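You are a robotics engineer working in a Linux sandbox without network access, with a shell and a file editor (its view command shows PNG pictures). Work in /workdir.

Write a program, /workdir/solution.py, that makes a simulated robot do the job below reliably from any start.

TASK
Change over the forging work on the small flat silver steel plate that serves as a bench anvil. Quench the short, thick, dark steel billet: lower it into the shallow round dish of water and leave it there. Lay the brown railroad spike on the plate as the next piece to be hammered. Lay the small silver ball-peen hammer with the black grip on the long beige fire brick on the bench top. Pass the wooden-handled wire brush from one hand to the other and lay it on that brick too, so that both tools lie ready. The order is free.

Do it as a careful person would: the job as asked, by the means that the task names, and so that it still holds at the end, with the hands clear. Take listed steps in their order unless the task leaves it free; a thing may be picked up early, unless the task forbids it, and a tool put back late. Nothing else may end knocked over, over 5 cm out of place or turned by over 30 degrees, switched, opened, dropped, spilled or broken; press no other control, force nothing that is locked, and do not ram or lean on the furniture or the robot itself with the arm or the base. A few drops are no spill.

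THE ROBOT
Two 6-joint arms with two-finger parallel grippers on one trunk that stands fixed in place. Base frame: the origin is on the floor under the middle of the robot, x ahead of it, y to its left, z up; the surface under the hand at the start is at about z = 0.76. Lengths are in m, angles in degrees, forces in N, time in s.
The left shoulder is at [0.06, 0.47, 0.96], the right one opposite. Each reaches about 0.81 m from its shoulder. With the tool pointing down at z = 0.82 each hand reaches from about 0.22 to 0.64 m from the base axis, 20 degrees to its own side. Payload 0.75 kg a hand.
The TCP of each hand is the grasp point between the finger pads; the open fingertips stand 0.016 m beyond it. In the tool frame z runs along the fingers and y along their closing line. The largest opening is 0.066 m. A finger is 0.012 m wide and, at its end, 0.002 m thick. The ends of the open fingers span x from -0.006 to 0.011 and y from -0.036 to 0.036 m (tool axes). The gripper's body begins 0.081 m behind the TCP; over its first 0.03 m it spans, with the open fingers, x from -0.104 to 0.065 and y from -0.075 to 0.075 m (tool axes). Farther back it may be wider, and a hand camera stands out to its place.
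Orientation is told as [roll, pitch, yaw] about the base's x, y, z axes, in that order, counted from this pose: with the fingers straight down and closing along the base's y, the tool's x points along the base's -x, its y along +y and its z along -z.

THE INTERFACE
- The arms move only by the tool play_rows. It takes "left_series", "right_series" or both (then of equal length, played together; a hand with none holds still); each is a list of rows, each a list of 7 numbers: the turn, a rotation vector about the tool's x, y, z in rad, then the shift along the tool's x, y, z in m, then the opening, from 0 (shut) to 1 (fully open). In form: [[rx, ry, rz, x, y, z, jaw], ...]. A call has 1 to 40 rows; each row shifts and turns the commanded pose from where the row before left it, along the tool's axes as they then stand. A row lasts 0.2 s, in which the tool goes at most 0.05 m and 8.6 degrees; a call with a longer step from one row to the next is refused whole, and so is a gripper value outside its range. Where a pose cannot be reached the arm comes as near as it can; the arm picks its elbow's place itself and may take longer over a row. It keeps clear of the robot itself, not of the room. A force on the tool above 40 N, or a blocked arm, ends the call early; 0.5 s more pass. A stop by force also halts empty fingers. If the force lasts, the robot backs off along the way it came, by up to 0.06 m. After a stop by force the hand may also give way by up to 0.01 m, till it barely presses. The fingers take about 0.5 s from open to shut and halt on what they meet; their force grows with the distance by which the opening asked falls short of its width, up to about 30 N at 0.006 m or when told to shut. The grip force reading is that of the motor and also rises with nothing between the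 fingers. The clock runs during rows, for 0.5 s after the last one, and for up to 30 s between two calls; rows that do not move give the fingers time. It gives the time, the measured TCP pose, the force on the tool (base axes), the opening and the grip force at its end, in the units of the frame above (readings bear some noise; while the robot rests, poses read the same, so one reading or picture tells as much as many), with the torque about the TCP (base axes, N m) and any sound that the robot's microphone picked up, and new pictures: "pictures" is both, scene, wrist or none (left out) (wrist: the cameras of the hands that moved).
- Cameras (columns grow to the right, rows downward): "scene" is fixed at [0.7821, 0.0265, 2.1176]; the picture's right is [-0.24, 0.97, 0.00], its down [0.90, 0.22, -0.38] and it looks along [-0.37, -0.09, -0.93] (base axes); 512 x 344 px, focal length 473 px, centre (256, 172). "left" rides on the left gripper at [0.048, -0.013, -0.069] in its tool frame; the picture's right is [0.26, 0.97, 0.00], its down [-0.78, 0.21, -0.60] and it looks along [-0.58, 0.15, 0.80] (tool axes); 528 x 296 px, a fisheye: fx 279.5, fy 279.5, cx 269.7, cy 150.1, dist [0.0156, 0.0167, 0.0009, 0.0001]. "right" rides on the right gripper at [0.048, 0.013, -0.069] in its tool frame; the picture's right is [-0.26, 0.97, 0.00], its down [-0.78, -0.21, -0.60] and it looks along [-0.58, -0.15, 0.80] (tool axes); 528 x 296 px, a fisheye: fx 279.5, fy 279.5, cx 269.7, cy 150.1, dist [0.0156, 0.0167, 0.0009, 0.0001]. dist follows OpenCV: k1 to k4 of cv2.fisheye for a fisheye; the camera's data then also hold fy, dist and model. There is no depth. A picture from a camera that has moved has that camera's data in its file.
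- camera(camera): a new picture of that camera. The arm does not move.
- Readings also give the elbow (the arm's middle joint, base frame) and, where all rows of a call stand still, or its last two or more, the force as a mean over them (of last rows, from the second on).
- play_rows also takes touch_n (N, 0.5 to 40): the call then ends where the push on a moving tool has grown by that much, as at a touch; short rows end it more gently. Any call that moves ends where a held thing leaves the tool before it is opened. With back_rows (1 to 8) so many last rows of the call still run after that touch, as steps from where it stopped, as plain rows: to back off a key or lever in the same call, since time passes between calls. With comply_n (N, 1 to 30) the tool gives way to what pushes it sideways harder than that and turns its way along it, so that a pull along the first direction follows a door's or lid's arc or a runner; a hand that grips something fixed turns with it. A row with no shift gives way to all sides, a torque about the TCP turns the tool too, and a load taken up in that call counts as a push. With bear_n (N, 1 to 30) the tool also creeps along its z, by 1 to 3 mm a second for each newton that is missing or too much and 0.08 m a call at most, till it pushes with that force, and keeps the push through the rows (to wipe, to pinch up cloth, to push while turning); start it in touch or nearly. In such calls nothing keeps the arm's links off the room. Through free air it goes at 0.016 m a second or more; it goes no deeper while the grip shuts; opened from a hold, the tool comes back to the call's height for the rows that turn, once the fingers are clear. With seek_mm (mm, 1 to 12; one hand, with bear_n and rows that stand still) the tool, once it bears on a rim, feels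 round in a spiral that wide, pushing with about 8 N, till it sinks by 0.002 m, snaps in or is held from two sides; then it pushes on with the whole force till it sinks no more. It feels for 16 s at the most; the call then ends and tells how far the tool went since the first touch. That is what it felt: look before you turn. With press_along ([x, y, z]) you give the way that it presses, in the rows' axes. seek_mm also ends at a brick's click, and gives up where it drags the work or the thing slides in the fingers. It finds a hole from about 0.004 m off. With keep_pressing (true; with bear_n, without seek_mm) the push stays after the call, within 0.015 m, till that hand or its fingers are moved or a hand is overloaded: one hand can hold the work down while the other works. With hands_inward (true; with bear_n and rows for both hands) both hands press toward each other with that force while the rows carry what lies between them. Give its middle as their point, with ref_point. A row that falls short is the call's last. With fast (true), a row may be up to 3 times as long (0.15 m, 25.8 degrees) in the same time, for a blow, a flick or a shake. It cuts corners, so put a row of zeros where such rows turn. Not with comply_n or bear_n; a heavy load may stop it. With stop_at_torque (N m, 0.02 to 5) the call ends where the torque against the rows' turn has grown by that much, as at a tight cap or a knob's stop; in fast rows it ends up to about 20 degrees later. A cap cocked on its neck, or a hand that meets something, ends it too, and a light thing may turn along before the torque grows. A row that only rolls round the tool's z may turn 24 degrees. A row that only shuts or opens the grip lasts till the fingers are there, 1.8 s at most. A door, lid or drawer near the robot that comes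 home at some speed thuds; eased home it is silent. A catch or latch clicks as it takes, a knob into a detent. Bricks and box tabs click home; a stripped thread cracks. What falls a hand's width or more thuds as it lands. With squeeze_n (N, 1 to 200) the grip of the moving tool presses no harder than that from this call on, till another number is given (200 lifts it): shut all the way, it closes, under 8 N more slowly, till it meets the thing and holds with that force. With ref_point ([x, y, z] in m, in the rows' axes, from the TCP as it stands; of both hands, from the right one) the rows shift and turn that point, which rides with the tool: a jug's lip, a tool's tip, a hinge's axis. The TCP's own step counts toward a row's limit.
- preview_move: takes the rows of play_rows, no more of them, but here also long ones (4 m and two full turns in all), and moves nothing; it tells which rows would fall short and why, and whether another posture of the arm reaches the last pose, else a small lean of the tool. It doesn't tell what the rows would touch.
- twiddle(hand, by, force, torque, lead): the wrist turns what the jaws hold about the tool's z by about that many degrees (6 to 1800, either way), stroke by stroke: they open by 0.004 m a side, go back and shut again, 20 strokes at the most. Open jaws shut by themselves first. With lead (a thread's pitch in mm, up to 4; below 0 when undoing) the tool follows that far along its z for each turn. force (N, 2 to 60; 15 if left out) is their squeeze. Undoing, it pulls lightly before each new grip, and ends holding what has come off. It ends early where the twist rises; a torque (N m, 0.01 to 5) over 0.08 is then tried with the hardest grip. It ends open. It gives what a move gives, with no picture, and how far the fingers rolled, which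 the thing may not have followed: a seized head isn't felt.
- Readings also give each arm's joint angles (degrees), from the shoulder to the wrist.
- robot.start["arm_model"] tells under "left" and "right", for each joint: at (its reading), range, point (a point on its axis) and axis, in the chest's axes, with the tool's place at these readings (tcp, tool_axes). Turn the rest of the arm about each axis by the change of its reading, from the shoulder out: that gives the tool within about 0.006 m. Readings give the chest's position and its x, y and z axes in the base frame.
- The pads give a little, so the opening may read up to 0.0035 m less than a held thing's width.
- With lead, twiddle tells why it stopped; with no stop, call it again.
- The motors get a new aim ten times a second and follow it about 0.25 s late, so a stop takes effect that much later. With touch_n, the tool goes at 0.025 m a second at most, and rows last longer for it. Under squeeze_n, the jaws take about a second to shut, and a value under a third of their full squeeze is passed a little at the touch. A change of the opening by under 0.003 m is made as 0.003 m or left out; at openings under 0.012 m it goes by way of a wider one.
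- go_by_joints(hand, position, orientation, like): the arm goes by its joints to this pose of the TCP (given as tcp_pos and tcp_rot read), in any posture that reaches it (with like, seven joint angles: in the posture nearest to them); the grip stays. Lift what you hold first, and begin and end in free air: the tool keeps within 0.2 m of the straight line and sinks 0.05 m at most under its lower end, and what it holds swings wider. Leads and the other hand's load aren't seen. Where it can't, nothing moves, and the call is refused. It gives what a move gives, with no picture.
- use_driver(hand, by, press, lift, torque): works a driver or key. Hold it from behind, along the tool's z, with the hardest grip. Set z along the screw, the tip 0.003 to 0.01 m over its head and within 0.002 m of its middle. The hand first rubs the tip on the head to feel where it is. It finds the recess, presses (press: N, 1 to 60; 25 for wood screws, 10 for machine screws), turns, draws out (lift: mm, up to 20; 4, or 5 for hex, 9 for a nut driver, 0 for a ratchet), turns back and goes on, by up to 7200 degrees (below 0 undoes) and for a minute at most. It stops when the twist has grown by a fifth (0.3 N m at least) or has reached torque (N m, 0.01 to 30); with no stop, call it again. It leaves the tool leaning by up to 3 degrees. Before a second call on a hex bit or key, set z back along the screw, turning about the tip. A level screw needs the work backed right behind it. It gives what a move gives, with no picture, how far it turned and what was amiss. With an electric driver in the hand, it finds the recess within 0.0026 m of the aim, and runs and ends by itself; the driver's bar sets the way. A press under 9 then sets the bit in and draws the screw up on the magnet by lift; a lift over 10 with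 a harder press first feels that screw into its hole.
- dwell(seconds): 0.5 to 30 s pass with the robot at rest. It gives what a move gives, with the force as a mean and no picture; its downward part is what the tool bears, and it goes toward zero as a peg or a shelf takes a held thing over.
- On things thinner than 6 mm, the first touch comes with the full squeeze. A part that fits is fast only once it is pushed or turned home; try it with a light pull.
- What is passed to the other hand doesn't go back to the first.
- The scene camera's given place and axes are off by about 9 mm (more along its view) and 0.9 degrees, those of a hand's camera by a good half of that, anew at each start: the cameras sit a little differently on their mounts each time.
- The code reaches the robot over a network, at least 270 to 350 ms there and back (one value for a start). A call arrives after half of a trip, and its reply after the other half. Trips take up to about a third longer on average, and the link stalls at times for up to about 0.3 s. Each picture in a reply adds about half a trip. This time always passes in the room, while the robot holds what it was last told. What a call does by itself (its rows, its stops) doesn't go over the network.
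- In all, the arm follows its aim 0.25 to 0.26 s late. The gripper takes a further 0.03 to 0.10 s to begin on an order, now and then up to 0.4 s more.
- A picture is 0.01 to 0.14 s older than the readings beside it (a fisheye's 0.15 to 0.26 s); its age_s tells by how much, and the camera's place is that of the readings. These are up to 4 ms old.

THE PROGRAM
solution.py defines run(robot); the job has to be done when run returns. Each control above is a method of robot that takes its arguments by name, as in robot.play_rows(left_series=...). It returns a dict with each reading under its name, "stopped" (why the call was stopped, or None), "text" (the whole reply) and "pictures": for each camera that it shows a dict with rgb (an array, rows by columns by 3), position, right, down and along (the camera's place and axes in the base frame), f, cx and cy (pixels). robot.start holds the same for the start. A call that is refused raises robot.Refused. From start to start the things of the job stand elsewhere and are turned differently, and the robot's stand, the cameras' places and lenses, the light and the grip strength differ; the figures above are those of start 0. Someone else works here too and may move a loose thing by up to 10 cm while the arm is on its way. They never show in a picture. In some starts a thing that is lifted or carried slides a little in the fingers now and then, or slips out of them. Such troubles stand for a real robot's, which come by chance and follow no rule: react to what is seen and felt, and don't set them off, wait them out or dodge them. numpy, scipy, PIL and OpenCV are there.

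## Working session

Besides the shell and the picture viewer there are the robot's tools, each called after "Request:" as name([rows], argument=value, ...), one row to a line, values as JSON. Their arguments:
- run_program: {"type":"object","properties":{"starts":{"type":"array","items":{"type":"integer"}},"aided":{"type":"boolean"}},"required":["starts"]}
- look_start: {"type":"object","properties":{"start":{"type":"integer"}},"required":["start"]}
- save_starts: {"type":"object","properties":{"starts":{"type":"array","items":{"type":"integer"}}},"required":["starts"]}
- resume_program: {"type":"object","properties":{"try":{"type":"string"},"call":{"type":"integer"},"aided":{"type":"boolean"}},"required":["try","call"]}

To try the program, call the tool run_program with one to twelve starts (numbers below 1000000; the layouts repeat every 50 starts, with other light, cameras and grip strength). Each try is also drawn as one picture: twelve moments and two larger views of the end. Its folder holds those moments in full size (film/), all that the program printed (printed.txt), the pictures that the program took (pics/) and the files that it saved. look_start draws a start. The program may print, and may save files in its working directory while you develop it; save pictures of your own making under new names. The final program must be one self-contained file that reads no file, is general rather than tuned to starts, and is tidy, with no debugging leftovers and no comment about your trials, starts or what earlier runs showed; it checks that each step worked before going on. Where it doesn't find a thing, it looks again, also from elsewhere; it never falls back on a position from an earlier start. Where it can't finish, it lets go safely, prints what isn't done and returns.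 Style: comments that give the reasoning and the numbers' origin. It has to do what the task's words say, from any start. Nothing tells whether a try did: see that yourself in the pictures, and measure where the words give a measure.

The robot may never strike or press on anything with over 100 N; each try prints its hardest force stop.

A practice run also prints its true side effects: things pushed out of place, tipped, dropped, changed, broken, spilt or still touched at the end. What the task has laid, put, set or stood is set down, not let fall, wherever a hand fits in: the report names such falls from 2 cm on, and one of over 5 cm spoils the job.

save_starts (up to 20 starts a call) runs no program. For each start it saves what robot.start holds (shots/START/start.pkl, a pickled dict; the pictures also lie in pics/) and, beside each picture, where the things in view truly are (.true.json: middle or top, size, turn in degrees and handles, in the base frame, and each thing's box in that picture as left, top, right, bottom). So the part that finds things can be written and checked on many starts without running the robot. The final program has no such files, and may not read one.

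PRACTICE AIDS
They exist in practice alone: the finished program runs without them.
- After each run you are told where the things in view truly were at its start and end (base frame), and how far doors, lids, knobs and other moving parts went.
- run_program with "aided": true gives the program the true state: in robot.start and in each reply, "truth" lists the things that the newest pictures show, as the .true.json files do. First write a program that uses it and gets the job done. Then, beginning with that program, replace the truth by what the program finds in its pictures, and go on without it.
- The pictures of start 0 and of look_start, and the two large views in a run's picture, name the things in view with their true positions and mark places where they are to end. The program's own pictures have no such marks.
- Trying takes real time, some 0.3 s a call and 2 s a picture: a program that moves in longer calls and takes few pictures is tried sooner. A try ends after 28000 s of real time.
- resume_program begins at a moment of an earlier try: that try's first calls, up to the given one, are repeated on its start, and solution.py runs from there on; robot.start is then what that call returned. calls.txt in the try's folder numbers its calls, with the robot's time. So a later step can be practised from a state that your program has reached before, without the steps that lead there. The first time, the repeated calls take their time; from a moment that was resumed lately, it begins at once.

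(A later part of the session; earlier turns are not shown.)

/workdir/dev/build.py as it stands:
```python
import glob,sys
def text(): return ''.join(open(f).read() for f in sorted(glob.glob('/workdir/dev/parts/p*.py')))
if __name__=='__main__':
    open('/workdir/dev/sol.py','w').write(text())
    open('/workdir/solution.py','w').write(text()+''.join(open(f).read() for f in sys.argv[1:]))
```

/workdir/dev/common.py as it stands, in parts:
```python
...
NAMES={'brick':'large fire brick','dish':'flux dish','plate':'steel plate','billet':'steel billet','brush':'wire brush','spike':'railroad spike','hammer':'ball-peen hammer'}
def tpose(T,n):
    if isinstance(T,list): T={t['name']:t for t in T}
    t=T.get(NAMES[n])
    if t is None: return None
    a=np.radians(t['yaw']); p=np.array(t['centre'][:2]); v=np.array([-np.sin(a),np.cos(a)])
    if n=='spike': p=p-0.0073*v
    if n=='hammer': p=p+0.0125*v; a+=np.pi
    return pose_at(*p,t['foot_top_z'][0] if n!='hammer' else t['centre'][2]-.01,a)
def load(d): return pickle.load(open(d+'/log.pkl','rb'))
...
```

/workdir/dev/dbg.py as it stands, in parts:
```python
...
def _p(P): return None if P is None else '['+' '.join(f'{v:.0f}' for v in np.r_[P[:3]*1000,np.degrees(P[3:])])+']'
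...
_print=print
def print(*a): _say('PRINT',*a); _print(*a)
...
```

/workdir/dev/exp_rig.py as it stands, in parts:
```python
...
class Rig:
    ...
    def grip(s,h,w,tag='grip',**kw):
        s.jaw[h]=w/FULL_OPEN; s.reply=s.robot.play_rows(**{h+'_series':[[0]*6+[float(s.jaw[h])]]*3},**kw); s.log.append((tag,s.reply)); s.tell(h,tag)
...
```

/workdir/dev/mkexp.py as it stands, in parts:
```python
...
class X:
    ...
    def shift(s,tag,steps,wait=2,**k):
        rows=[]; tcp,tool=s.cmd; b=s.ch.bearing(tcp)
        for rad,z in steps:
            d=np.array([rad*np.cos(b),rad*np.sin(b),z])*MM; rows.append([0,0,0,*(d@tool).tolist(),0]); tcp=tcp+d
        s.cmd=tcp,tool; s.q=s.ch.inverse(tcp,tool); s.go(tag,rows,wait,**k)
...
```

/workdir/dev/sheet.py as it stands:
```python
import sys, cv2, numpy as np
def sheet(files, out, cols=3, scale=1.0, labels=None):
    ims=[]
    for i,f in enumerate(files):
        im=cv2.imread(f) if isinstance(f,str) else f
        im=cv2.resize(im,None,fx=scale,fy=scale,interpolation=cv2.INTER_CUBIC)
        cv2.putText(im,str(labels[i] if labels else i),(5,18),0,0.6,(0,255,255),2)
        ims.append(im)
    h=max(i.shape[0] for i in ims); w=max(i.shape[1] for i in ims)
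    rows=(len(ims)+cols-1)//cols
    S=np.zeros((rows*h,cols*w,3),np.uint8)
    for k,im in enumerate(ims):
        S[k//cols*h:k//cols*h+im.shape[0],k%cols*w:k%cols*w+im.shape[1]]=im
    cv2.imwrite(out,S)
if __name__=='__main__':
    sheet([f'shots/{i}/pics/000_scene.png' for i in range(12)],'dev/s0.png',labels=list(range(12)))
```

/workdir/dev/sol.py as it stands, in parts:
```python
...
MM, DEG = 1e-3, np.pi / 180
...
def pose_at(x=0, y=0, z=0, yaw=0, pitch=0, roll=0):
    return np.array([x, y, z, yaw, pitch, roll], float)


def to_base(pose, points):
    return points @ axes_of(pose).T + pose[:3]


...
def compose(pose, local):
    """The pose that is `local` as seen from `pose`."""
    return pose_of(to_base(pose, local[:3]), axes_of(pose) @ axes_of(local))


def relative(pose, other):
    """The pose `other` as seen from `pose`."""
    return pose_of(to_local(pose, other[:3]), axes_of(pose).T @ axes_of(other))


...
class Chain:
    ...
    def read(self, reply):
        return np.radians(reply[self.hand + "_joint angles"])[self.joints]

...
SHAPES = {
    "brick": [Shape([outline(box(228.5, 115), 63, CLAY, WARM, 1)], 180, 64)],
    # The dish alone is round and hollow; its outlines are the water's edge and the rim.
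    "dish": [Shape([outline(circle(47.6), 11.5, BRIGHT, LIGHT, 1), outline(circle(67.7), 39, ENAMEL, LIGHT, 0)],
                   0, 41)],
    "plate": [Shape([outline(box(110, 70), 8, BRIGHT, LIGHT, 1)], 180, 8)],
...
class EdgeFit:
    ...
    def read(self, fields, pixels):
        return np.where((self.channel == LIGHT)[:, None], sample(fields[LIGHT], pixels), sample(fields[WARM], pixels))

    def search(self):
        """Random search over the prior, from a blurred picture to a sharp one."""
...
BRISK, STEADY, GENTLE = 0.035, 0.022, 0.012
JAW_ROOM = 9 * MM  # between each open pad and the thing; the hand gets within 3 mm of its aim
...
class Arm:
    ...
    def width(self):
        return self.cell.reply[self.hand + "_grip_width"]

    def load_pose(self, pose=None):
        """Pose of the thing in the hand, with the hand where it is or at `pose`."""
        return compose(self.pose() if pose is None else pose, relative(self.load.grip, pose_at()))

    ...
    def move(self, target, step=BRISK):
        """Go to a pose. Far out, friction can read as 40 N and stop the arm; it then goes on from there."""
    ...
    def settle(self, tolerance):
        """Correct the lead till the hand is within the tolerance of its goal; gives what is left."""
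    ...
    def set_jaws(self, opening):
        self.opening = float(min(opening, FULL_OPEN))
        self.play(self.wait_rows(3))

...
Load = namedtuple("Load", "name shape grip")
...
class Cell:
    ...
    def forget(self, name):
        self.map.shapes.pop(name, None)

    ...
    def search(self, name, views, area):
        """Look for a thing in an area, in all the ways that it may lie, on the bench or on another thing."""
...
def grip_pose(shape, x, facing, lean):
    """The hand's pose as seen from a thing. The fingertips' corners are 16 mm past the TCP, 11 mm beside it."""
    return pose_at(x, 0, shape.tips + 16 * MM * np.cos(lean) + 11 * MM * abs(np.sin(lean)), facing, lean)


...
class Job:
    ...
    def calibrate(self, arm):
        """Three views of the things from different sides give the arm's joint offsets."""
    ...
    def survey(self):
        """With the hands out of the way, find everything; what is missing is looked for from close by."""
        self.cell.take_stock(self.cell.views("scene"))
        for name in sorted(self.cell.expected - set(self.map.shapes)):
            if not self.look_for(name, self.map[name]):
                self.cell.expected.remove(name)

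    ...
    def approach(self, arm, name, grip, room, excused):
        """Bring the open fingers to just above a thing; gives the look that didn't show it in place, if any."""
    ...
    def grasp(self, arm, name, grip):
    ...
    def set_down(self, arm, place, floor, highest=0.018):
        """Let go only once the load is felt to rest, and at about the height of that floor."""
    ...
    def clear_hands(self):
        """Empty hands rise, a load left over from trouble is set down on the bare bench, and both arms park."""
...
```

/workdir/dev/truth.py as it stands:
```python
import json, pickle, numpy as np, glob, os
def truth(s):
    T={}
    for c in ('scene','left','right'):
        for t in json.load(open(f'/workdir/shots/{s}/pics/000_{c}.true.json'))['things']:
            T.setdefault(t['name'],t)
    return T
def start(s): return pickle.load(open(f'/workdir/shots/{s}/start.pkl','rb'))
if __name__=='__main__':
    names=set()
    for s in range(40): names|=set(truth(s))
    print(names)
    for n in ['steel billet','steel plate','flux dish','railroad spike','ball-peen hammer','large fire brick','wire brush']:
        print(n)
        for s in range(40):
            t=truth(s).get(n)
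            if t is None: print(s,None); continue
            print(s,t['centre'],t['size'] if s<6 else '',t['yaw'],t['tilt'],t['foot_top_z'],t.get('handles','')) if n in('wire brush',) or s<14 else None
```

```bash
cd /workdir/dev; python3 - <<'E'
from common import *
L=load('../runs/016_start62')
np.set_printoptions(precision=3)
for i in range(45,52):
    n,r=L[i]; print(i,n,r.get('t'),r.get('left_tcp_pos'),r.get('left_tcp_rot'),r.get('left_grip_width'),r.get('left_grasp_force'),r.get('left_wrist_force'))
    if 'left_series' in r['args']: print(np.array(r['args']['left_series']))
print(L[50][1]['text'])
E
cat > e5.py <<'E'
def tb(r): 
    for t in r.get('truth') or []:
        if t['name']=='wire brush': return t['centre'],t['yaw'],t['tilt'],t['foot_top_z']
def run(robot):
    x=X(robot)
    for k in range(12):
        x.shift('up',[(0,10)],wait=1); print('   ',x.r['left_grip_width'],x.r['left_grasp_force'],tb(x.r))
        if x.r['left_grip_width']<.01: break
E
python3 mkexp.py 016_start62 e5.py
```

```text
45 play_rows 100.0 [0.3104, 0.2976, 0.8157] [2.4, -34.1, -46.6] 0.0481 0.1 [-7.3, 1.3, 1.3]
[[ 0.001 -0.006  0.001 -0.004  0.    -0.     0.727]
 [ 0.     0.     0.     0.     0.     0.     0.727]
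 [ 0.     0.     0.     0.     0.     0.     0.727]]
46 camera None None None None None None
47 play_rows 102.9 [0.3154, 0.2934, 0.7954] [2.5, -36.0, -46.7] 0.0481 0.1 [4.0, -1.5, 7.4]
[[ 0.001 -0.    -0.     0.003 -0.     0.004  0.727]
 [ 0.001 -0.    -0.     0.003 -0.     0.004  0.727]
 [ 0.004 -0.013 -0.     0.001 -0.001  0.004  0.727]
 [ 0.001 -0.    -0.     0.003 -0.     0.004  0.727]
 [ 0.001 -0.    -0.     0.003 -0.     0.004  0.727]
 [ 0.     0.     0.     0.     0.     0.     0.727]
 [ 0.     0.     0.     0.     0.     0.     0.727]]
48 play_rows 104.4 [0.313, 0.295, 0.792] [2.0, -35.0, -46.0] 0.0481 0.0 [-2.5, 1.3, 5.3]
[[-0.002  0.017 -0.006  0.004  0.     0.001  0.727]
 [ 0.     0.     0.     0.     0.     0.     0.727]
 [ 0.     0.     0.     0.     0.     0.     0.727]]
49 play_rows 106.1 [0.313, 0.2951, 0.7919] [2.0, -35.0, -46.0] 0.0293 32.8 [-4.2, 0.7, 5.6]
[[0. 0. 0. 0. 0. 0. 0.]
 [0. 0. 0. 0. 0. 0. 0.]
 [0. 0. 0. 0. 0. 0. 0.]]
50 play_rows 108.9 [0.3082, 0.3028, 0.831] [2.6, -32.2, -45.9] 0.0 23.1 [-2.2, 3.6, 0.3]
[[-0.002  0.001  0.001 -0.006  0.001 -0.008  0.   ]
 [-0.005  0.013  0.001 -0.004  0.001 -0.008  0.   ]
 [-0.003  0.     0.    -0.006  0.001 -0.008  0.   ]
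 [-0.003  0.     0.    -0.006  0.001 -0.008  0.   ]
 [-0.004 -0.001  0.    -0.006  0.001 -0.008  0.   ]
 [ 0.     0.     0.     0.     0.     0.     0.   ]
 [ 0.     0.     0.     0.     0.     0.     0.   ]]
51 play_rows 110.6 [0.3085, 0.3025, 0.8312] [2.5, -32.3, -45.8] 0.018 0.0 [0.4, -2.8, 0.8]
[[0.    0.    0.    0.    0.    0.    0.273]
 [0.    0.    0.    0.    0.    0.    0.273]
 [0.    0.    0.    0.    0.    0.    0.273]]
t: 108.9
left_tcp_pos: [0.3082, 0.3028, 0.831]
left_tcp_rot: [2.6, -32.2, -45.9]
left_wrist_force: [-2.2, 3.6, 0.3]
left_mean force: [1.32, 3.96, -3.64]
left_ft_torque: [-0.33, 0.0, -0.11]
left_grip_width: 0.0
left_grasp_force: 23.1
left_joint angles: [30.2, -2.2, 0.0, 153.1, 114.6, 6.3, -128.2]
left_elbow: [0.1021, 0.4459, 1.2619]
right_tcp_pos: [0.0857, -0.2217, 1.0166]
right_tcp_rot: [1.1, -0.5, 79.2]
right_wrist_force: [-0.1, -1.3, -1.7]
right_mean force: [0.81, 4.0, -0.67]
right_ft_torque: [0.3, 0.07, -0.03]
right_grip_width: 0.0655
right_grasp_force: 0.1
right_joint angles: [83.3, -20.4, 0.0, 119.1, 1.0, 80.7, 3.9]
right_elbow: [0.054, -0.5191, 1.2621]
left joints allow a turn about the tool's z of: [50.0, -310.0]
chest position: [0.0, 0.0, 0.9601]
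chest axes: [[1.0, 0.0, 0.0], [0.0, 1.0, 0.0], [0.0, 0.0, 1.0]]
stopped in row 7 (left hand): the held thing left the tool; the commanded pose is now the measured one
```

Request:
resume_program(try="016_start62", call=49, aided=true)

```text
start 62: the program ran to its end; ended at 113 s after 5 calls; force stops 0; side effects: none; picture: runs/017_start62/film.png
truly, at the start (base frame, m): steel billet middle [0.42, 0.07, 0.779], turned -90.0 degrees; flux dish middle [0.568, 0.27, 0.781], turned 145.0 degrees; railroad spike middle [0.337, 0.049, 0.768], turned -90.0 degrees; steel plate middle [0.42, 0.07, 0.764], turned -90.0 degrees; ball-peen hammer middle [0.31, -0.244, 0.77], turned -90.0 degrees; large fire brick middle [0.568, -0.246, 0.792], turned -92.0 degrees; wire brush middle [0.316, 0.307, 0.78], turned -40.0 degrees; right bench drawer middle [0.378, -0.27, 0.644], slid to 0.0 (shut 0.0, open 0.33); pipe wrench middle [0.728, 0.215, 0.773], turned -90.0 degrees
truly, at the end (base frame, m): steel billet middle [0.42, 0.07, 0.779], turned -90.0 degrees; flux dish middle [0.568, 0.27, 0.781], turned 145.0 degrees; railroad spike middle [0.337, 0.049, 0.768], turned -90.0 degrees; steel plate middle [0.42, 0.07, 0.764], turned -90.0 degrees; ball-peen hammer middle [0.539, -0.272, 0.833], turned -93.0 degrees; large fire brick middle [0.568, -0.246, 0.792], turned -92.0 degrees; wire brush middle [0.302, 0.305, 0.78], turned -35.0 degrees; left bench drawer middle [0.378, 0.51, 0.644], slid to 0.0 (shut 0.0, open 0.33); pipe wrench middle [0.728, 0.215, 0.773], turned -90.0 degrees; oil quench can middle [0.305, 0.725, 0.93], turned -80.0 degrees
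truly, parts that move: right bench drawer slides from 0 (shut) to 330 (open) mm: 0 at the start, 0 to 0 on the way, 0 at the end; wrench jaw slides from -12 (shut) to 30 (open) mm: -0 at the start, -0 to -0 on the way, -0 at the end; wrench nut turns from -1080 (shut) to 2700 (open) degrees: -0 at the start, -0 to -0 on the way, -0 at the end; left bench drawer slides from 0 (shut) to 330 (open) mm: 0 at the start, 0 to 0 on the way, 0 at the end
start 106.1 q [ 10.5 153.7] err [0. 0.] z 792 |F| 8 tau [-1.1  1. ] 
up 107.3 q [  9.2 153.7] err [1.6 0. ] z 793 |F| 14 tau [3.  0.3] 
    0.0293 32.6 ([0.31, 0.307, 0.781], -39.0, 0, [0.76, 0.802])
up 108.6 q [  6.2 153.7] err [1.5 0.1] z 803 |F| 13 tau [ 2.4 -0.4] 
    0.0293 32.2 ([0.309, 0.306, 0.792], -39.0, 1, [0.77, 0.813])
up 110.1 q [  3.4 153.7] err [1.5 0.3] z 813 |F| 12 tau [2.4 0.4] 
    0.0293 32.8 ([0.308, 0.307, 0.8], -39.0, 4, [0.77, 0.831])
up 111.4 q [  0.2 153.7] err [1.1 0.6] z 823 |F| 8 tau [1.6 1. ] 
    0.0304 0.0 ([0.305, 0.31, 0.787], -44.0, 0, [0.766, 0.808])
up 112.8 q [ -0.5 153.6] err [3.  0.9] z 826 |F| 6 tau [0.7 2. ] stopped in row 1 (
    0.0 22.9 ([0.302, 0.305, 0.78], -35.0, 0, [0.76, 0.8])
```

```bash
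cd /workdir/dev; cat > t_slide2.py <<'E'
from common import *
import re
# relative motion of each load in the hand: true middle and tilt against the estimate after the same call
for d in sorted(sum([glob.glob('../runs/'+a+'*') for a in sys.argv[1:]],[])):
    L=load(d); tr=open(d+'/trace.txt').read().split('\n'); out={}
    rows=[l for l in tr if '    held ' in l or ' grasp ' in l]
    n=0
    for a,b in zip(rows,rows[1:]):
        if ' grasp ' in a: n+=1; continue
        if ' grasp ' in b: continue
        w=a.split(); i=int(w[0]); name=w[4]
        if int(b.split()[0])!=i+1 or b.split()[3]!=w[3]: continue
        est=np.array(re.search(r'\[(.*?)\]',b).group(1).split(),float)
        t={x['name']:x for x in L[i][1]['truth']}[NAMES[name]]; P=tpose([t],name)
        sh=SHAPES[name][0]; E=np.r_[est[:3]/1000,est[3:]*DEG]
        pts=np.vstack([sh.points*[1,1,0],sh.points*[1,1,0]+[0,0,sh.top]]); lo,hi=pts.min(0),pts.max(0)
        box=to_base(E,np.array(list(product(*zip(lo,hi)))))
        zmid=np.mean(t['foot_top_z'])-box[:,2].mean(); ext=(t['foot_top_z'][1]-t['foot_top_z'][0])-np.ptp(box[:,2])
        ax=np.array([np.cos(E[3]),np.sin(E[3])])
        out.setdefault((n,name,w[3]),[]).append(((P[:2]-E[:2])@ax*1000,zmid*1000,ext*1000,L[i][1].get(w[3]+'_grasp_force',30)))
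    for k,v in out.items():
        v=np.array(v)
        if np.ptp(v[:,1])>9 or np.ptp(v[:,2])>22 or v[:,3].min()<15: print(d[8:],k[1],k[2][0],'dz',np.round(v[:,1]).astype(int).tolist(),'ext',np.round(v[:,2]).astype(int).tolist(),'F',v[:,3].min())
E
python3 t_slide2.py 012 013 016
```

```text
012_start12 brush l dz [-1, -1, 3, 3, 2, 2, 3, 2, 2, 3, 1, 2, 1, 2, 1, 2, 2] ext [-4, 3, 25, 24, 26, 24, 25, 24, 24, 25, 24, 23, 29, 28, 29, 28, 28] F 30.0
012_start23 brush r dz [0, 0, 0, 0, -1, 1, 1, 0, 1, 1] ext [-2, -1, 0, 13, 1, -5, -5, -5, -14, 14] F 28.5
012_start35 brush l dz [1, 0, 1, 1, 1, 0, 0, 0, 1, 1, 1, 1, 0] ext [-2, 1, 1, 1, 3, 1, 1, -26, -22, -22, -22, -23, -22] F 23.7
012_start35 brush r dz [1, 1, 0, -1, 1, 0, 0, 0, 0, 0, 0] ext [-21, -26, -28, -25, -19, 15, 15, 15, 14, 25, 26] F 23.3
012_start4 brush l dz [-32, -33, -35, -29, -12, -13, -13, -7, -6, -6, -7, -6] ext [126, 134, 125, 106, 84, 83, 83, 19, 18, 18, 18, 17] F 23.4
013_start52 brush r dz [-2, -3, -2, -12, -10, -11, -11, -11, -13, -12, 0, -2] ext [-5, -5, -6, 22, 12, 34, 34, 34, 25, 33, -5, -10] F 20.5
013_start56 brush l dz [-7, -6, -9, -9, -10, -9, -9, -9, 3, 4, 4, 3, 4, 4] ext [-10, 17, 21, 21, 3, 19, 20, 20, -12, -11, -10, -10, -15, -15] F 30.0
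013_start56 brush r dz [3, 5, 4, 5, 5, 4, 4, 4, 4, 3, 3, 4] ext [-15, -11, -11, -15, -12, 16, 16, 16, 16, 16, 2, -4] F 30.0
013_start60 brush r dz [-2, -2, -2, -2, -1, -11, -11, -11, -12, -11, -6, -6] ext [-4, -3, -3, -5, -3, 17, 17, 17, 18, 19, -5, -5] F 30.0
013_start67 brush r dz [-2, -1, -1, -2, 0, 0, 0, 0, 0, -1, 0, 0] ext [12, 12, 12, 3, 12, 12, 12, 12, 12, 13, -5, -9] F 24.3
013_start75 brush r dz [2, 2, 0, 1, 1, 0, 0, 0, -1, -1, 4, 2] ext [-9, -9, -8, 4, -6, 16, 16, 16, 13, 16, 0, -5] F 30.0
013_start80 billet l dz [0, 0, 1, 1, 0, 1, 0, 0, 2, 0, 1, 0, -1, 0, 0, 0, 0, 0, -1, -1, 0, -1] ext [-2, -8, 0, 7, 3, 3, 0, 11, 9, 9, -1, -9, -9, -10, -10, -10, -10, -9, -9, -9, -16, -14] F 24.5
016_start13 brush r dz [3, 1, 1, 1, 1, -5, -5, -5, -5, -4, 1, 0] ext [2, 3, 4, 2, 7, 1, 1, 1, -9, 19, -5, -5] F 25.1
016_start17 brush r dz [1, 0, 0, 0, 1, 3, 3, 3, 2, 1, 2, 2] ext [-5, -5, -12, -13, -5, 14, 14, 14, 14, 15, -5, -9] F 30.0
016_start27 brush r dz [4, 4, 6, 5, 5, 5, 5, 5, 5, 1, 1, 1] ext [-5, -5, -4, 8, -1, 15, 15, 15, 9, 35, -4, -10] F 25.5
016_start31 brush l dz [1, 1, 1, 2, 2, 2, 1, -5, -5, -4, -3, -4, -4, -4] ext [-2, 4, 4, 4, 1, 5, 5, -23, -23, -24, -24, -25, -24, -24] F 30.0
016_start31 brush r dz [-4, -3, -4, -5, -4, -1, -1, -1, -1, -2, -1, 0] ext [-25, -24, -23, -24, -22, 3, 3, 3, 1, 4, -5, -10] F 30.0
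016_start37 brush l dz [0, 0, 2, 2, 1, 2, 1, 1, -3, -3, -2, -3, -3, -4, -2, -2] ext [2, 2, 4, 4, 0, 2, 1, 2, -23, -23, -22, -22, -22, -21, -21, -21] F 30.0
016_start37 brush r dz [-3, -3, -3, -4, -3, -1, -1, -1, -2, -2, -2, 0] ext [-21, -21, -22, -25, -21, 26, 26, 26, 23, 24, 18, -4] F 30.0
016_start52 brush r dz [-1, -1, -2, -2, -2, -33, -33, -33, -32, -5, -4, -3, 15, 16] ext [-16, -16, -18, -3, -18, 101, 101, 101, 90, 30, 29, 28, 30, 24] F 20.4
016_start80 brush l dz [0, 0, 3, 3, 2, 2, 1, -1, 0, -1, 0, 0, 0, 0] ext [-1, 1, 0, 0, 3, 2, 1, -22, -22, -22, -22, -23, -23, -22] F 24.5
016_start80 brush r dz [1, 0, 0, 1, 1, 1, 1, 1, 1, 1, 2, 3] ext [-21, -22, -22, -22, -15, 12, 12, 12, 12, 20, 10, -5] F 24.5
```

```bash
cd /workdir/dev; cat > exp_grip.py <<'E'

def _tb(r):
    for t in r.get('truth') or []:
        if t['name']=='wire brush': return t
def _exp(j):
    j.clear_hands(); j.survey(); a=j.right; j.calibrate(a); sh=SHAPES['brush'][0]
    for lean,tips in ((35,18),(35,24),(35,12),(35,6),(50,18),(50,24),(50,12),(50,6),(10,18),(10,10),(10,24)):
        sh.tips=tips*MM; grip=grip_pose(sh,112*MM,np.pi,lean*DEG)
        try:
            j.approach(a,'brush',grip,JAW_ROOM,{'whole','last'}); P=j.map['brush']; j.grasp(a,'brush',grip); w=a.width(); F=j.cell.reply['right_grasp_force']
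            out=[]
            for dz in (40,25,-25,25,-25):
                a.move(a.goal+pose_at(z=dz*MM),STEADY); t=_tb(j.cell.reply); out.append((t['tilt'],round(a.load_pose()[4]/DEG)))
            _print(lean,tips,'reached',_p(a.load.grip),w,F,out)
            j.set_down(a,P,'bench',highest=np.inf)
        except Trouble as e:
            _print(lean,tips,e); j.clear_hands(); j.survey()
Job.run=_exp
E
python3 build.py dbg.py exp_grip.py
```

```text
(no output)
```

Request:
run_program(starts=[52], aided=true)

```text
start 52: the program ran to its end; ended at 376 s after 202 calls; force stops 0; side effects: none; picture: runs/018_start52/film.png
truly, at the start (base frame, m): steel billet middle [0.42, -0.03, 0.779], turned -90.0 degrees; flux dish middle [0.425, 0.22, 0.781], turned 7.0 degrees; railroad spike middle [0.335, -0.031, 0.768], turned -93.0 degrees; steel plate middle [0.42, -0.03, 0.764], turned -90.0 degrees; ball-peen hammer middle [0.31, -0.344, 0.77], turned -90.0 degrees; large fire brick middle [0.55, -0.313, 0.792], turned -21.0 degrees; wire brush middle [0.27, 0.1, 0.78], turned -90.0 degrees; right bench drawer middle [0.378, -0.37, 0.644], slid to 0.0 (shut 0.0, open 0.33)
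truly, at the end (base frame, m): steel billet middle [0.42, -0.03, 0.779], turned -90.0 degrees; flux dish middle [0.425, 0.22, 0.781], turned 7.0 degrees; railroad spike middle [0.348, -0.027, 0.768], turned -98.0 degrees; steel plate middle [0.42, -0.03, 0.764], turned -90.0 degrees; ball-peen hammer middle [0.31, -0.344, 0.77], turned -90.0 degrees; large fire brick middle [0.55, -0.313, 0.792], turned -21.0 degrees; wire brush middle [0.303, 0.14, 0.78], turned -90.0 degrees; pipe wrench middle [0.728, 0.115, 0.773], turned -90.0 degrees; left bench drawer middle [0.378, 0.41, 0.644], slid to 0.0 (shut 0.0, open 0.33); right bench drawer middle [0.378, -0.37, 0.644], slid to 0.0 (shut 0.0, open 0.33); wrench jaw middle [0.738, -0.068, 0.777], slid to -0.0 (shut -0.012, open 0.03)
truly, parts that move: right bench drawer slides from 0 (shut) to 330 (open) mm: 0 at the start, 0 to 0 on the way, 0 at the end; wrench jaw slides from -12 (shut) to 30 (open) mm: -0 at the start, -0 to -0 on the way, -0 at the end; left bench drawer slides from 0 (shut) to 330 (open) mm: 0 at the start, 0 to 0 on the way, 0 at the end
35 18 reached [113 0 37 180 35 -0] 0.0296 21.0 [(11, 2), (17, 2), (17, 0), (17, 2), (16, 0)]
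35 24 reached [112 0 43 180 35 -0] 0.0299 21.6 [(8, 2), (8, 2), (6, 0), (8, 2), (6, 0)]
35 12 reached [112 0 32 180 35 -0] 0.0279 21.1 [(2, 2), (2, 3), (0, 1), (3, 3), (1, 1)]
35 6 the fingers haven't closed on the brush
50 18 reached [112 0 35 180 50 0] 0.0292 21.0 [(13, 1), (19, 1), (17, -1), (19, 1), (17, 0)]
50 24 reached [112 0 43 180 50 0] 0.0296 20.7 [(3, 2), (3, 1), (17, 0), (16, 1), (15, 0)]
50 12 the fingers don't get round the brush
50 6 the fingers don't get round the brush
10 18 reached [111 0 36 180 10 0] 0.0279 21.0 [(2, 3), (2, 3), (0, 0), (2, 2), (0, 0)]
10 10 the fingers haven't closed on the brush
10 24 reached [113 0 40 180 10 0] 0.0296 20.6 [(7, 2), (15, 2), (15, 0), (16, 2), (16, 0)]
```

```bash
cd /workdir/dev; cat > exp_grip.py <<'E'

def _tb(r):
    for t in r.get('truth') or []:
        if t['name']=='wire brush': return t
def _exp(j):
    j.clear_hands(); j.survey(); a=j.right; j.calibrate(a); sh=SHAPES['brush'][0]
    P=j.map['brush']; P[0]-=.005
    sh.width=27*MM
    for lean,tips,x in ((35,15,112),(35,12,112),(35,9,112),(35,6,112),(35,3,112),(20,15,112),(20,9,112),(20,3,112),(45,15,112),(45,9,112),(45,3,112),(35,12,5),(35,6,5),(35,12,-15),(35,18,-15)):
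        sh.tips=tips*MM; grip=grip_pose(sh,x*MM,np.pi,lean*DEG)
        try:
            j.approach(a,'brush',grip,JAW_ROOM+1.5*MM,{'whole','last'})
            pose=j.map['brush']; a.engaged=True; a.move(compose(pose,grip),GENTLE/2); miss=a.settle(2*MM); a.set_jaws(0)
            reached=relative(pose,a.pose()); a.load=Load('brush',sh,pose_at(reached[0],0,reached[2],grip[3],*reached[4:])); j.cell.forget('brush')
            w=a.width(); F=j.cell.reply['right_grasp_force']; out=[]
            for dz in (40,25,-25,25,-25):
                a.move(a.goal+pose_at(z=dz*MM),STEADY); t=_tb(j.cell.reply); out.append((t['tilt'],round(a.load_pose()[4]/DEG)))
            _print(lean,tips,x,'miss %.1f'%(miss*1000),'reached',_p(a.load.grip),w,a.width(),F,out)
            j.set_down(a,P,'bench',highest=np.inf)
        except Trouble as e:
            _print(lean,tips,e); j.clear_hands(); j.survey()
Job.run=_exp
E
python3 build.py dbg.py exp_grip.py
```

```text
(no output)
```

Request:
run_program(starts=[52,60], aided=true)

```text
start 52: the program ran to its end; ended at 619 s after 349 calls; force stops 1, the hardest at 40 N; side effects: none; picture: runs/019_start52/film.png
truly, at the start (base frame, m): steel billet middle [0.42, -0.03, 0.779], turned -90.0 degrees; flux dish middle [0.425, 0.22, 0.781], turned 7.0 degrees; railroad spike middle [0.335, -0.031, 0.768], turned -93.0 degrees; steel plate middle [0.42, -0.03, 0.764], turned -90.0 degrees; ball-peen hammer middle [0.31, -0.344, 0.77], turned -90.0 degrees; large fire brick middle [0.55, -0.313, 0.792], turned -21.0 degrees; wire brush middle [0.27, 0.1, 0.78], turned -90.0 degrees; right bench drawer middle [0.378, -0.37, 0.644], slid to 0.0 (shut 0.0, open 0.33)
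truly, at the end (base frame, m): steel billet middle [0.42, -0.03, 0.779], turned -90.0 degrees; flux dish middle [0.425, 0.22, 0.781], turned 7.0 degrees; railroad spike middle [0.335, -0.031, 0.768], turned -93.0 degrees; steel plate middle [0.42, -0.03, 0.764], turned -90.0 degrees; ball-peen hammer middle [0.31, -0.344, 0.77], turned -90.0 degrees; large fire brick middle [0.55, -0.313, 0.792], turned -21.0 degrees; wire brush middle [0.272, 0.086, 0.78], turned -90.0 degrees; left bench drawer middle [0.378, 0.41, 0.644], slid to 0.0 (shut 0.0, open 0.33)
truly, parts that move: right bench drawer slides from 0 (shut) to 330 (open) mm: 0 at the start, 0 to 0 on the way, 0 at the end; wrench jaw slides from -12 (shut) to 30 (open) mm: -0 at the start, -0 to -0 on the way, -0 at the end; left bench drawer slides from 0 (shut) to 330 (open) mm: 0 at the start, 0 to 0 on the way, 0 at the end
35 15 112 miss 1.7 reached [113 0 33 180 35 0] 0.0292 0.0292 21.4 [(12, 2), (18, 2), (17, 0), (18, 2), (17, 0)]
35 12 112 miss 1.4 reached [113 0 31 180 35 0] 0.0279 0.0279 21.4 [(1, 2), (2, 2), (0, 0), (2, 2), (0, 0)]
35 9 112 miss 0.6 reached [112 0 29 180 35 -0] 0.0272 0.0272 21.3 [(1, 2), (2, 2), (0, 1), (2, 2), (1, 1)]
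35 6 112 miss 0.8 reached [112 0 26 180 35 -0] 0.0262 0.0262 21.1 [(11, 2), (17, 2), (16, 0), (17, 2), (16, 0)]
35 3 112 miss 2.2 reached [110 0 23 180 35 0] 0.0258 0.0258 20.9 [(11, 2), (16, 3), (15, 1), (16, 3), (15, 1)]
20 15 112 miss 1.6 reached [112 0 33 180 20 0] 0.0275 0.0275 21.4 [(2, 2), (2, 3), (0, 0), (3, 3), (1, 1)]
20 9 112 miss 1.8 reached [110 0 28 180 20 0] 0.0262 0.0262 20.3 [(10, 2), (17, 2), (16, 0), (17, 2), (16, 0)]
20 3 112 miss 1.4 reached [111 0 23 180 20 -0] 0.0255 0.0252 20.9 [(10, 2), (11, 3), (10, 0), (12, 3), (10, 1)]
45 15 112 miss 2.4 reached [112 0 32 180 45 -0] 0.0275 0.0275 21.0 [(1, 1), (1, 1), (1, -1), (2, 1), (1, -1)]
45 9 112 miss 1.2 reached [112 0 26 180 45 0] 0.0262 0.0265 21.3 [(13, 1), (19, 1), (17, -1), (19, 1), (17, 0)]
45 3 112 miss 2.5 reached [110 0 25 180 45 -0] 0.0418 0.0258 0.0 [(7, 2), (15, 2), (13, 1), (15, 3), (13, 1)]
35 12 5 miss 1.7 reached [4 0 32 180 35 -0] 0.0238 0.0238 20.8 [(2, 2), (2, 2), (1, 0), (2, 2), (1, 0)]
35 6 5 miss 1.7 reached [6 0 24 180 35 0] 0.0231 0.0231 21.0 [(2, 2), (2, 2), (1, 0), (2, 2), (1, 0)]
35 12 -15 miss 1.4 reached [-15 0 32 180 35 -0] 0.0167 0.0167 21.2 [(3, 2), (3, 3), (1, 1), (3, 3), (1, 1)]
35 18 -15 miss 2.0 reached [-14 0 34 180 35 0] 0.0173 0.0173 21.2 [(2, 2), (3, 2), (0, 0), (2, 2), (0, 0)]

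start 60: the program ran to its end; ended at 661 s after 357 calls; force stops 0; side effects: none; picture: runs/019_start60/film.png
truly, at the start (base frame, m): steel billet middle [0.42, 0.02, 0.779], turned -90.0 degrees; flux dish middle [0.57, 0.174, 0.781], turned -172.0 degrees; railroad spike middle [0.337, -0.001, 0.768], turned -90.0 degrees; steel plate middle [0.42, 0.02, 0.764], turned -90.0 degrees; ball-peen hammer middle [0.31, -0.294, 0.77], turned -90.0 degrees; large fire brick middle [0.508, -0.28, 0.792], turned 126.0 degrees; wire brush middle [0.26, 0.064, 0.78], turned -92.0 degrees; pipe wrench middle [0.728, 0.165, 0.773], turned -90.0 degrees
truly, at the end (base frame, m): steel billet middle [0.42, 0.02, 0.779], turned -90.0 degrees; flux dish middle [0.57, 0.174, 0.781], turned -172.0 degrees; railroad spike middle [0.337, -0.001, 0.768], turned -90.0 degrees; steel plate middle [0.42, 0.02, 0.764], turned -90.0 degrees; ball-peen hammer middle [0.31, -0.294, 0.77], turned -90.0 degrees; large fire brick middle [0.508, -0.28, 0.792], turned 126.0 degrees; wire brush middle [0.251, 0.06, 0.78], turned -97.0 degrees
truly, parts that move: right bench drawer slides from 0 (shut) to 330 (open) mm: 0 at the start, 0 to 0 on the way, 0 at the end; wrench jaw slides from -12 (shut) to 30 (open) mm: -0 at the start, -0 to -0 on the way, -0 at the end; left bench drawer slides from 0 (shut) to 330 (open) mm: 0 at the start, 0 to 0 on the way, 0 at the end
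35 15 112 miss 1.9 reached [112 0 33 180 35 -0] 0.0292 0.0292 33.2 [(2, 2), (2, 2), (1, -1), (2, 2), (1, -1)]
35 12 112 miss 1.6 reached [112 0 33 180 35 -0] 0.0292 0.0292 33.2 [(2, 2), (2, 3), (1, 0), (2, 3), (1, 1)]
35 9 112 miss 10.3 reached [114 0 38 180 35 0] 0.0294 0.0294 33.0 [(2, 3), (2, 3), (1, 1), (2, 3), (1, 0)]
35 6 112 miss 13.8 reached [112 0 40 180 35 0] 0.0294 0.0294 33.3 [(1, 2), (2, 2), (1, 0), (2, 2), (1, 0)]
35 3 112 miss 16.3 reached [112 0 38 180 35 -0] 0.0292 0.0292 32.8 [(2, 3), (2, 3), (1, 0), (2, 3), (1, 0)]
20 15 112 miss 15.2 reached [112 0 48 180 20 -0] 0.0294 0.0294 32.7 [(2, 2), (2, 2), (1, 0), (2, 2), (1, 0)]
20 9 112 miss 14.9 reached [115 0 43 180 19 -0] 0.0294 0.0294 33.0 [(1, 2), (2, 2), (1, 0), (2, 2), (1, 0)]
20 3 112 miss 15.3 reached [112 0 37 180 20 -0] 0.0294 0.0294 33.0 [(2, 2), (2, 2), (1, 0), (2, 2), (1, 0)]
45 15 112 miss 14.3 reached [112 0 49 180 45 0] 0.0294 0.0294 32.6 [(1, 1), (2, 2), (1, -1), (8, 2), (5, -1)]
45 9 112 miss 16.4 reached [111 0 45 180 45 0] 0.0294 0.0294 33.2 [(2, 2), (2, 2), (0, 0), (2, 2), (1, 0)]
45 3 the brush has slipped out of the right hand
35 12 the brush has slipped out of the right hand
35 6 the brush has slipped out of the right hand
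35 12 the brush has slipped out of the right hand
35 18 the brush has slipped out of the right hand
```

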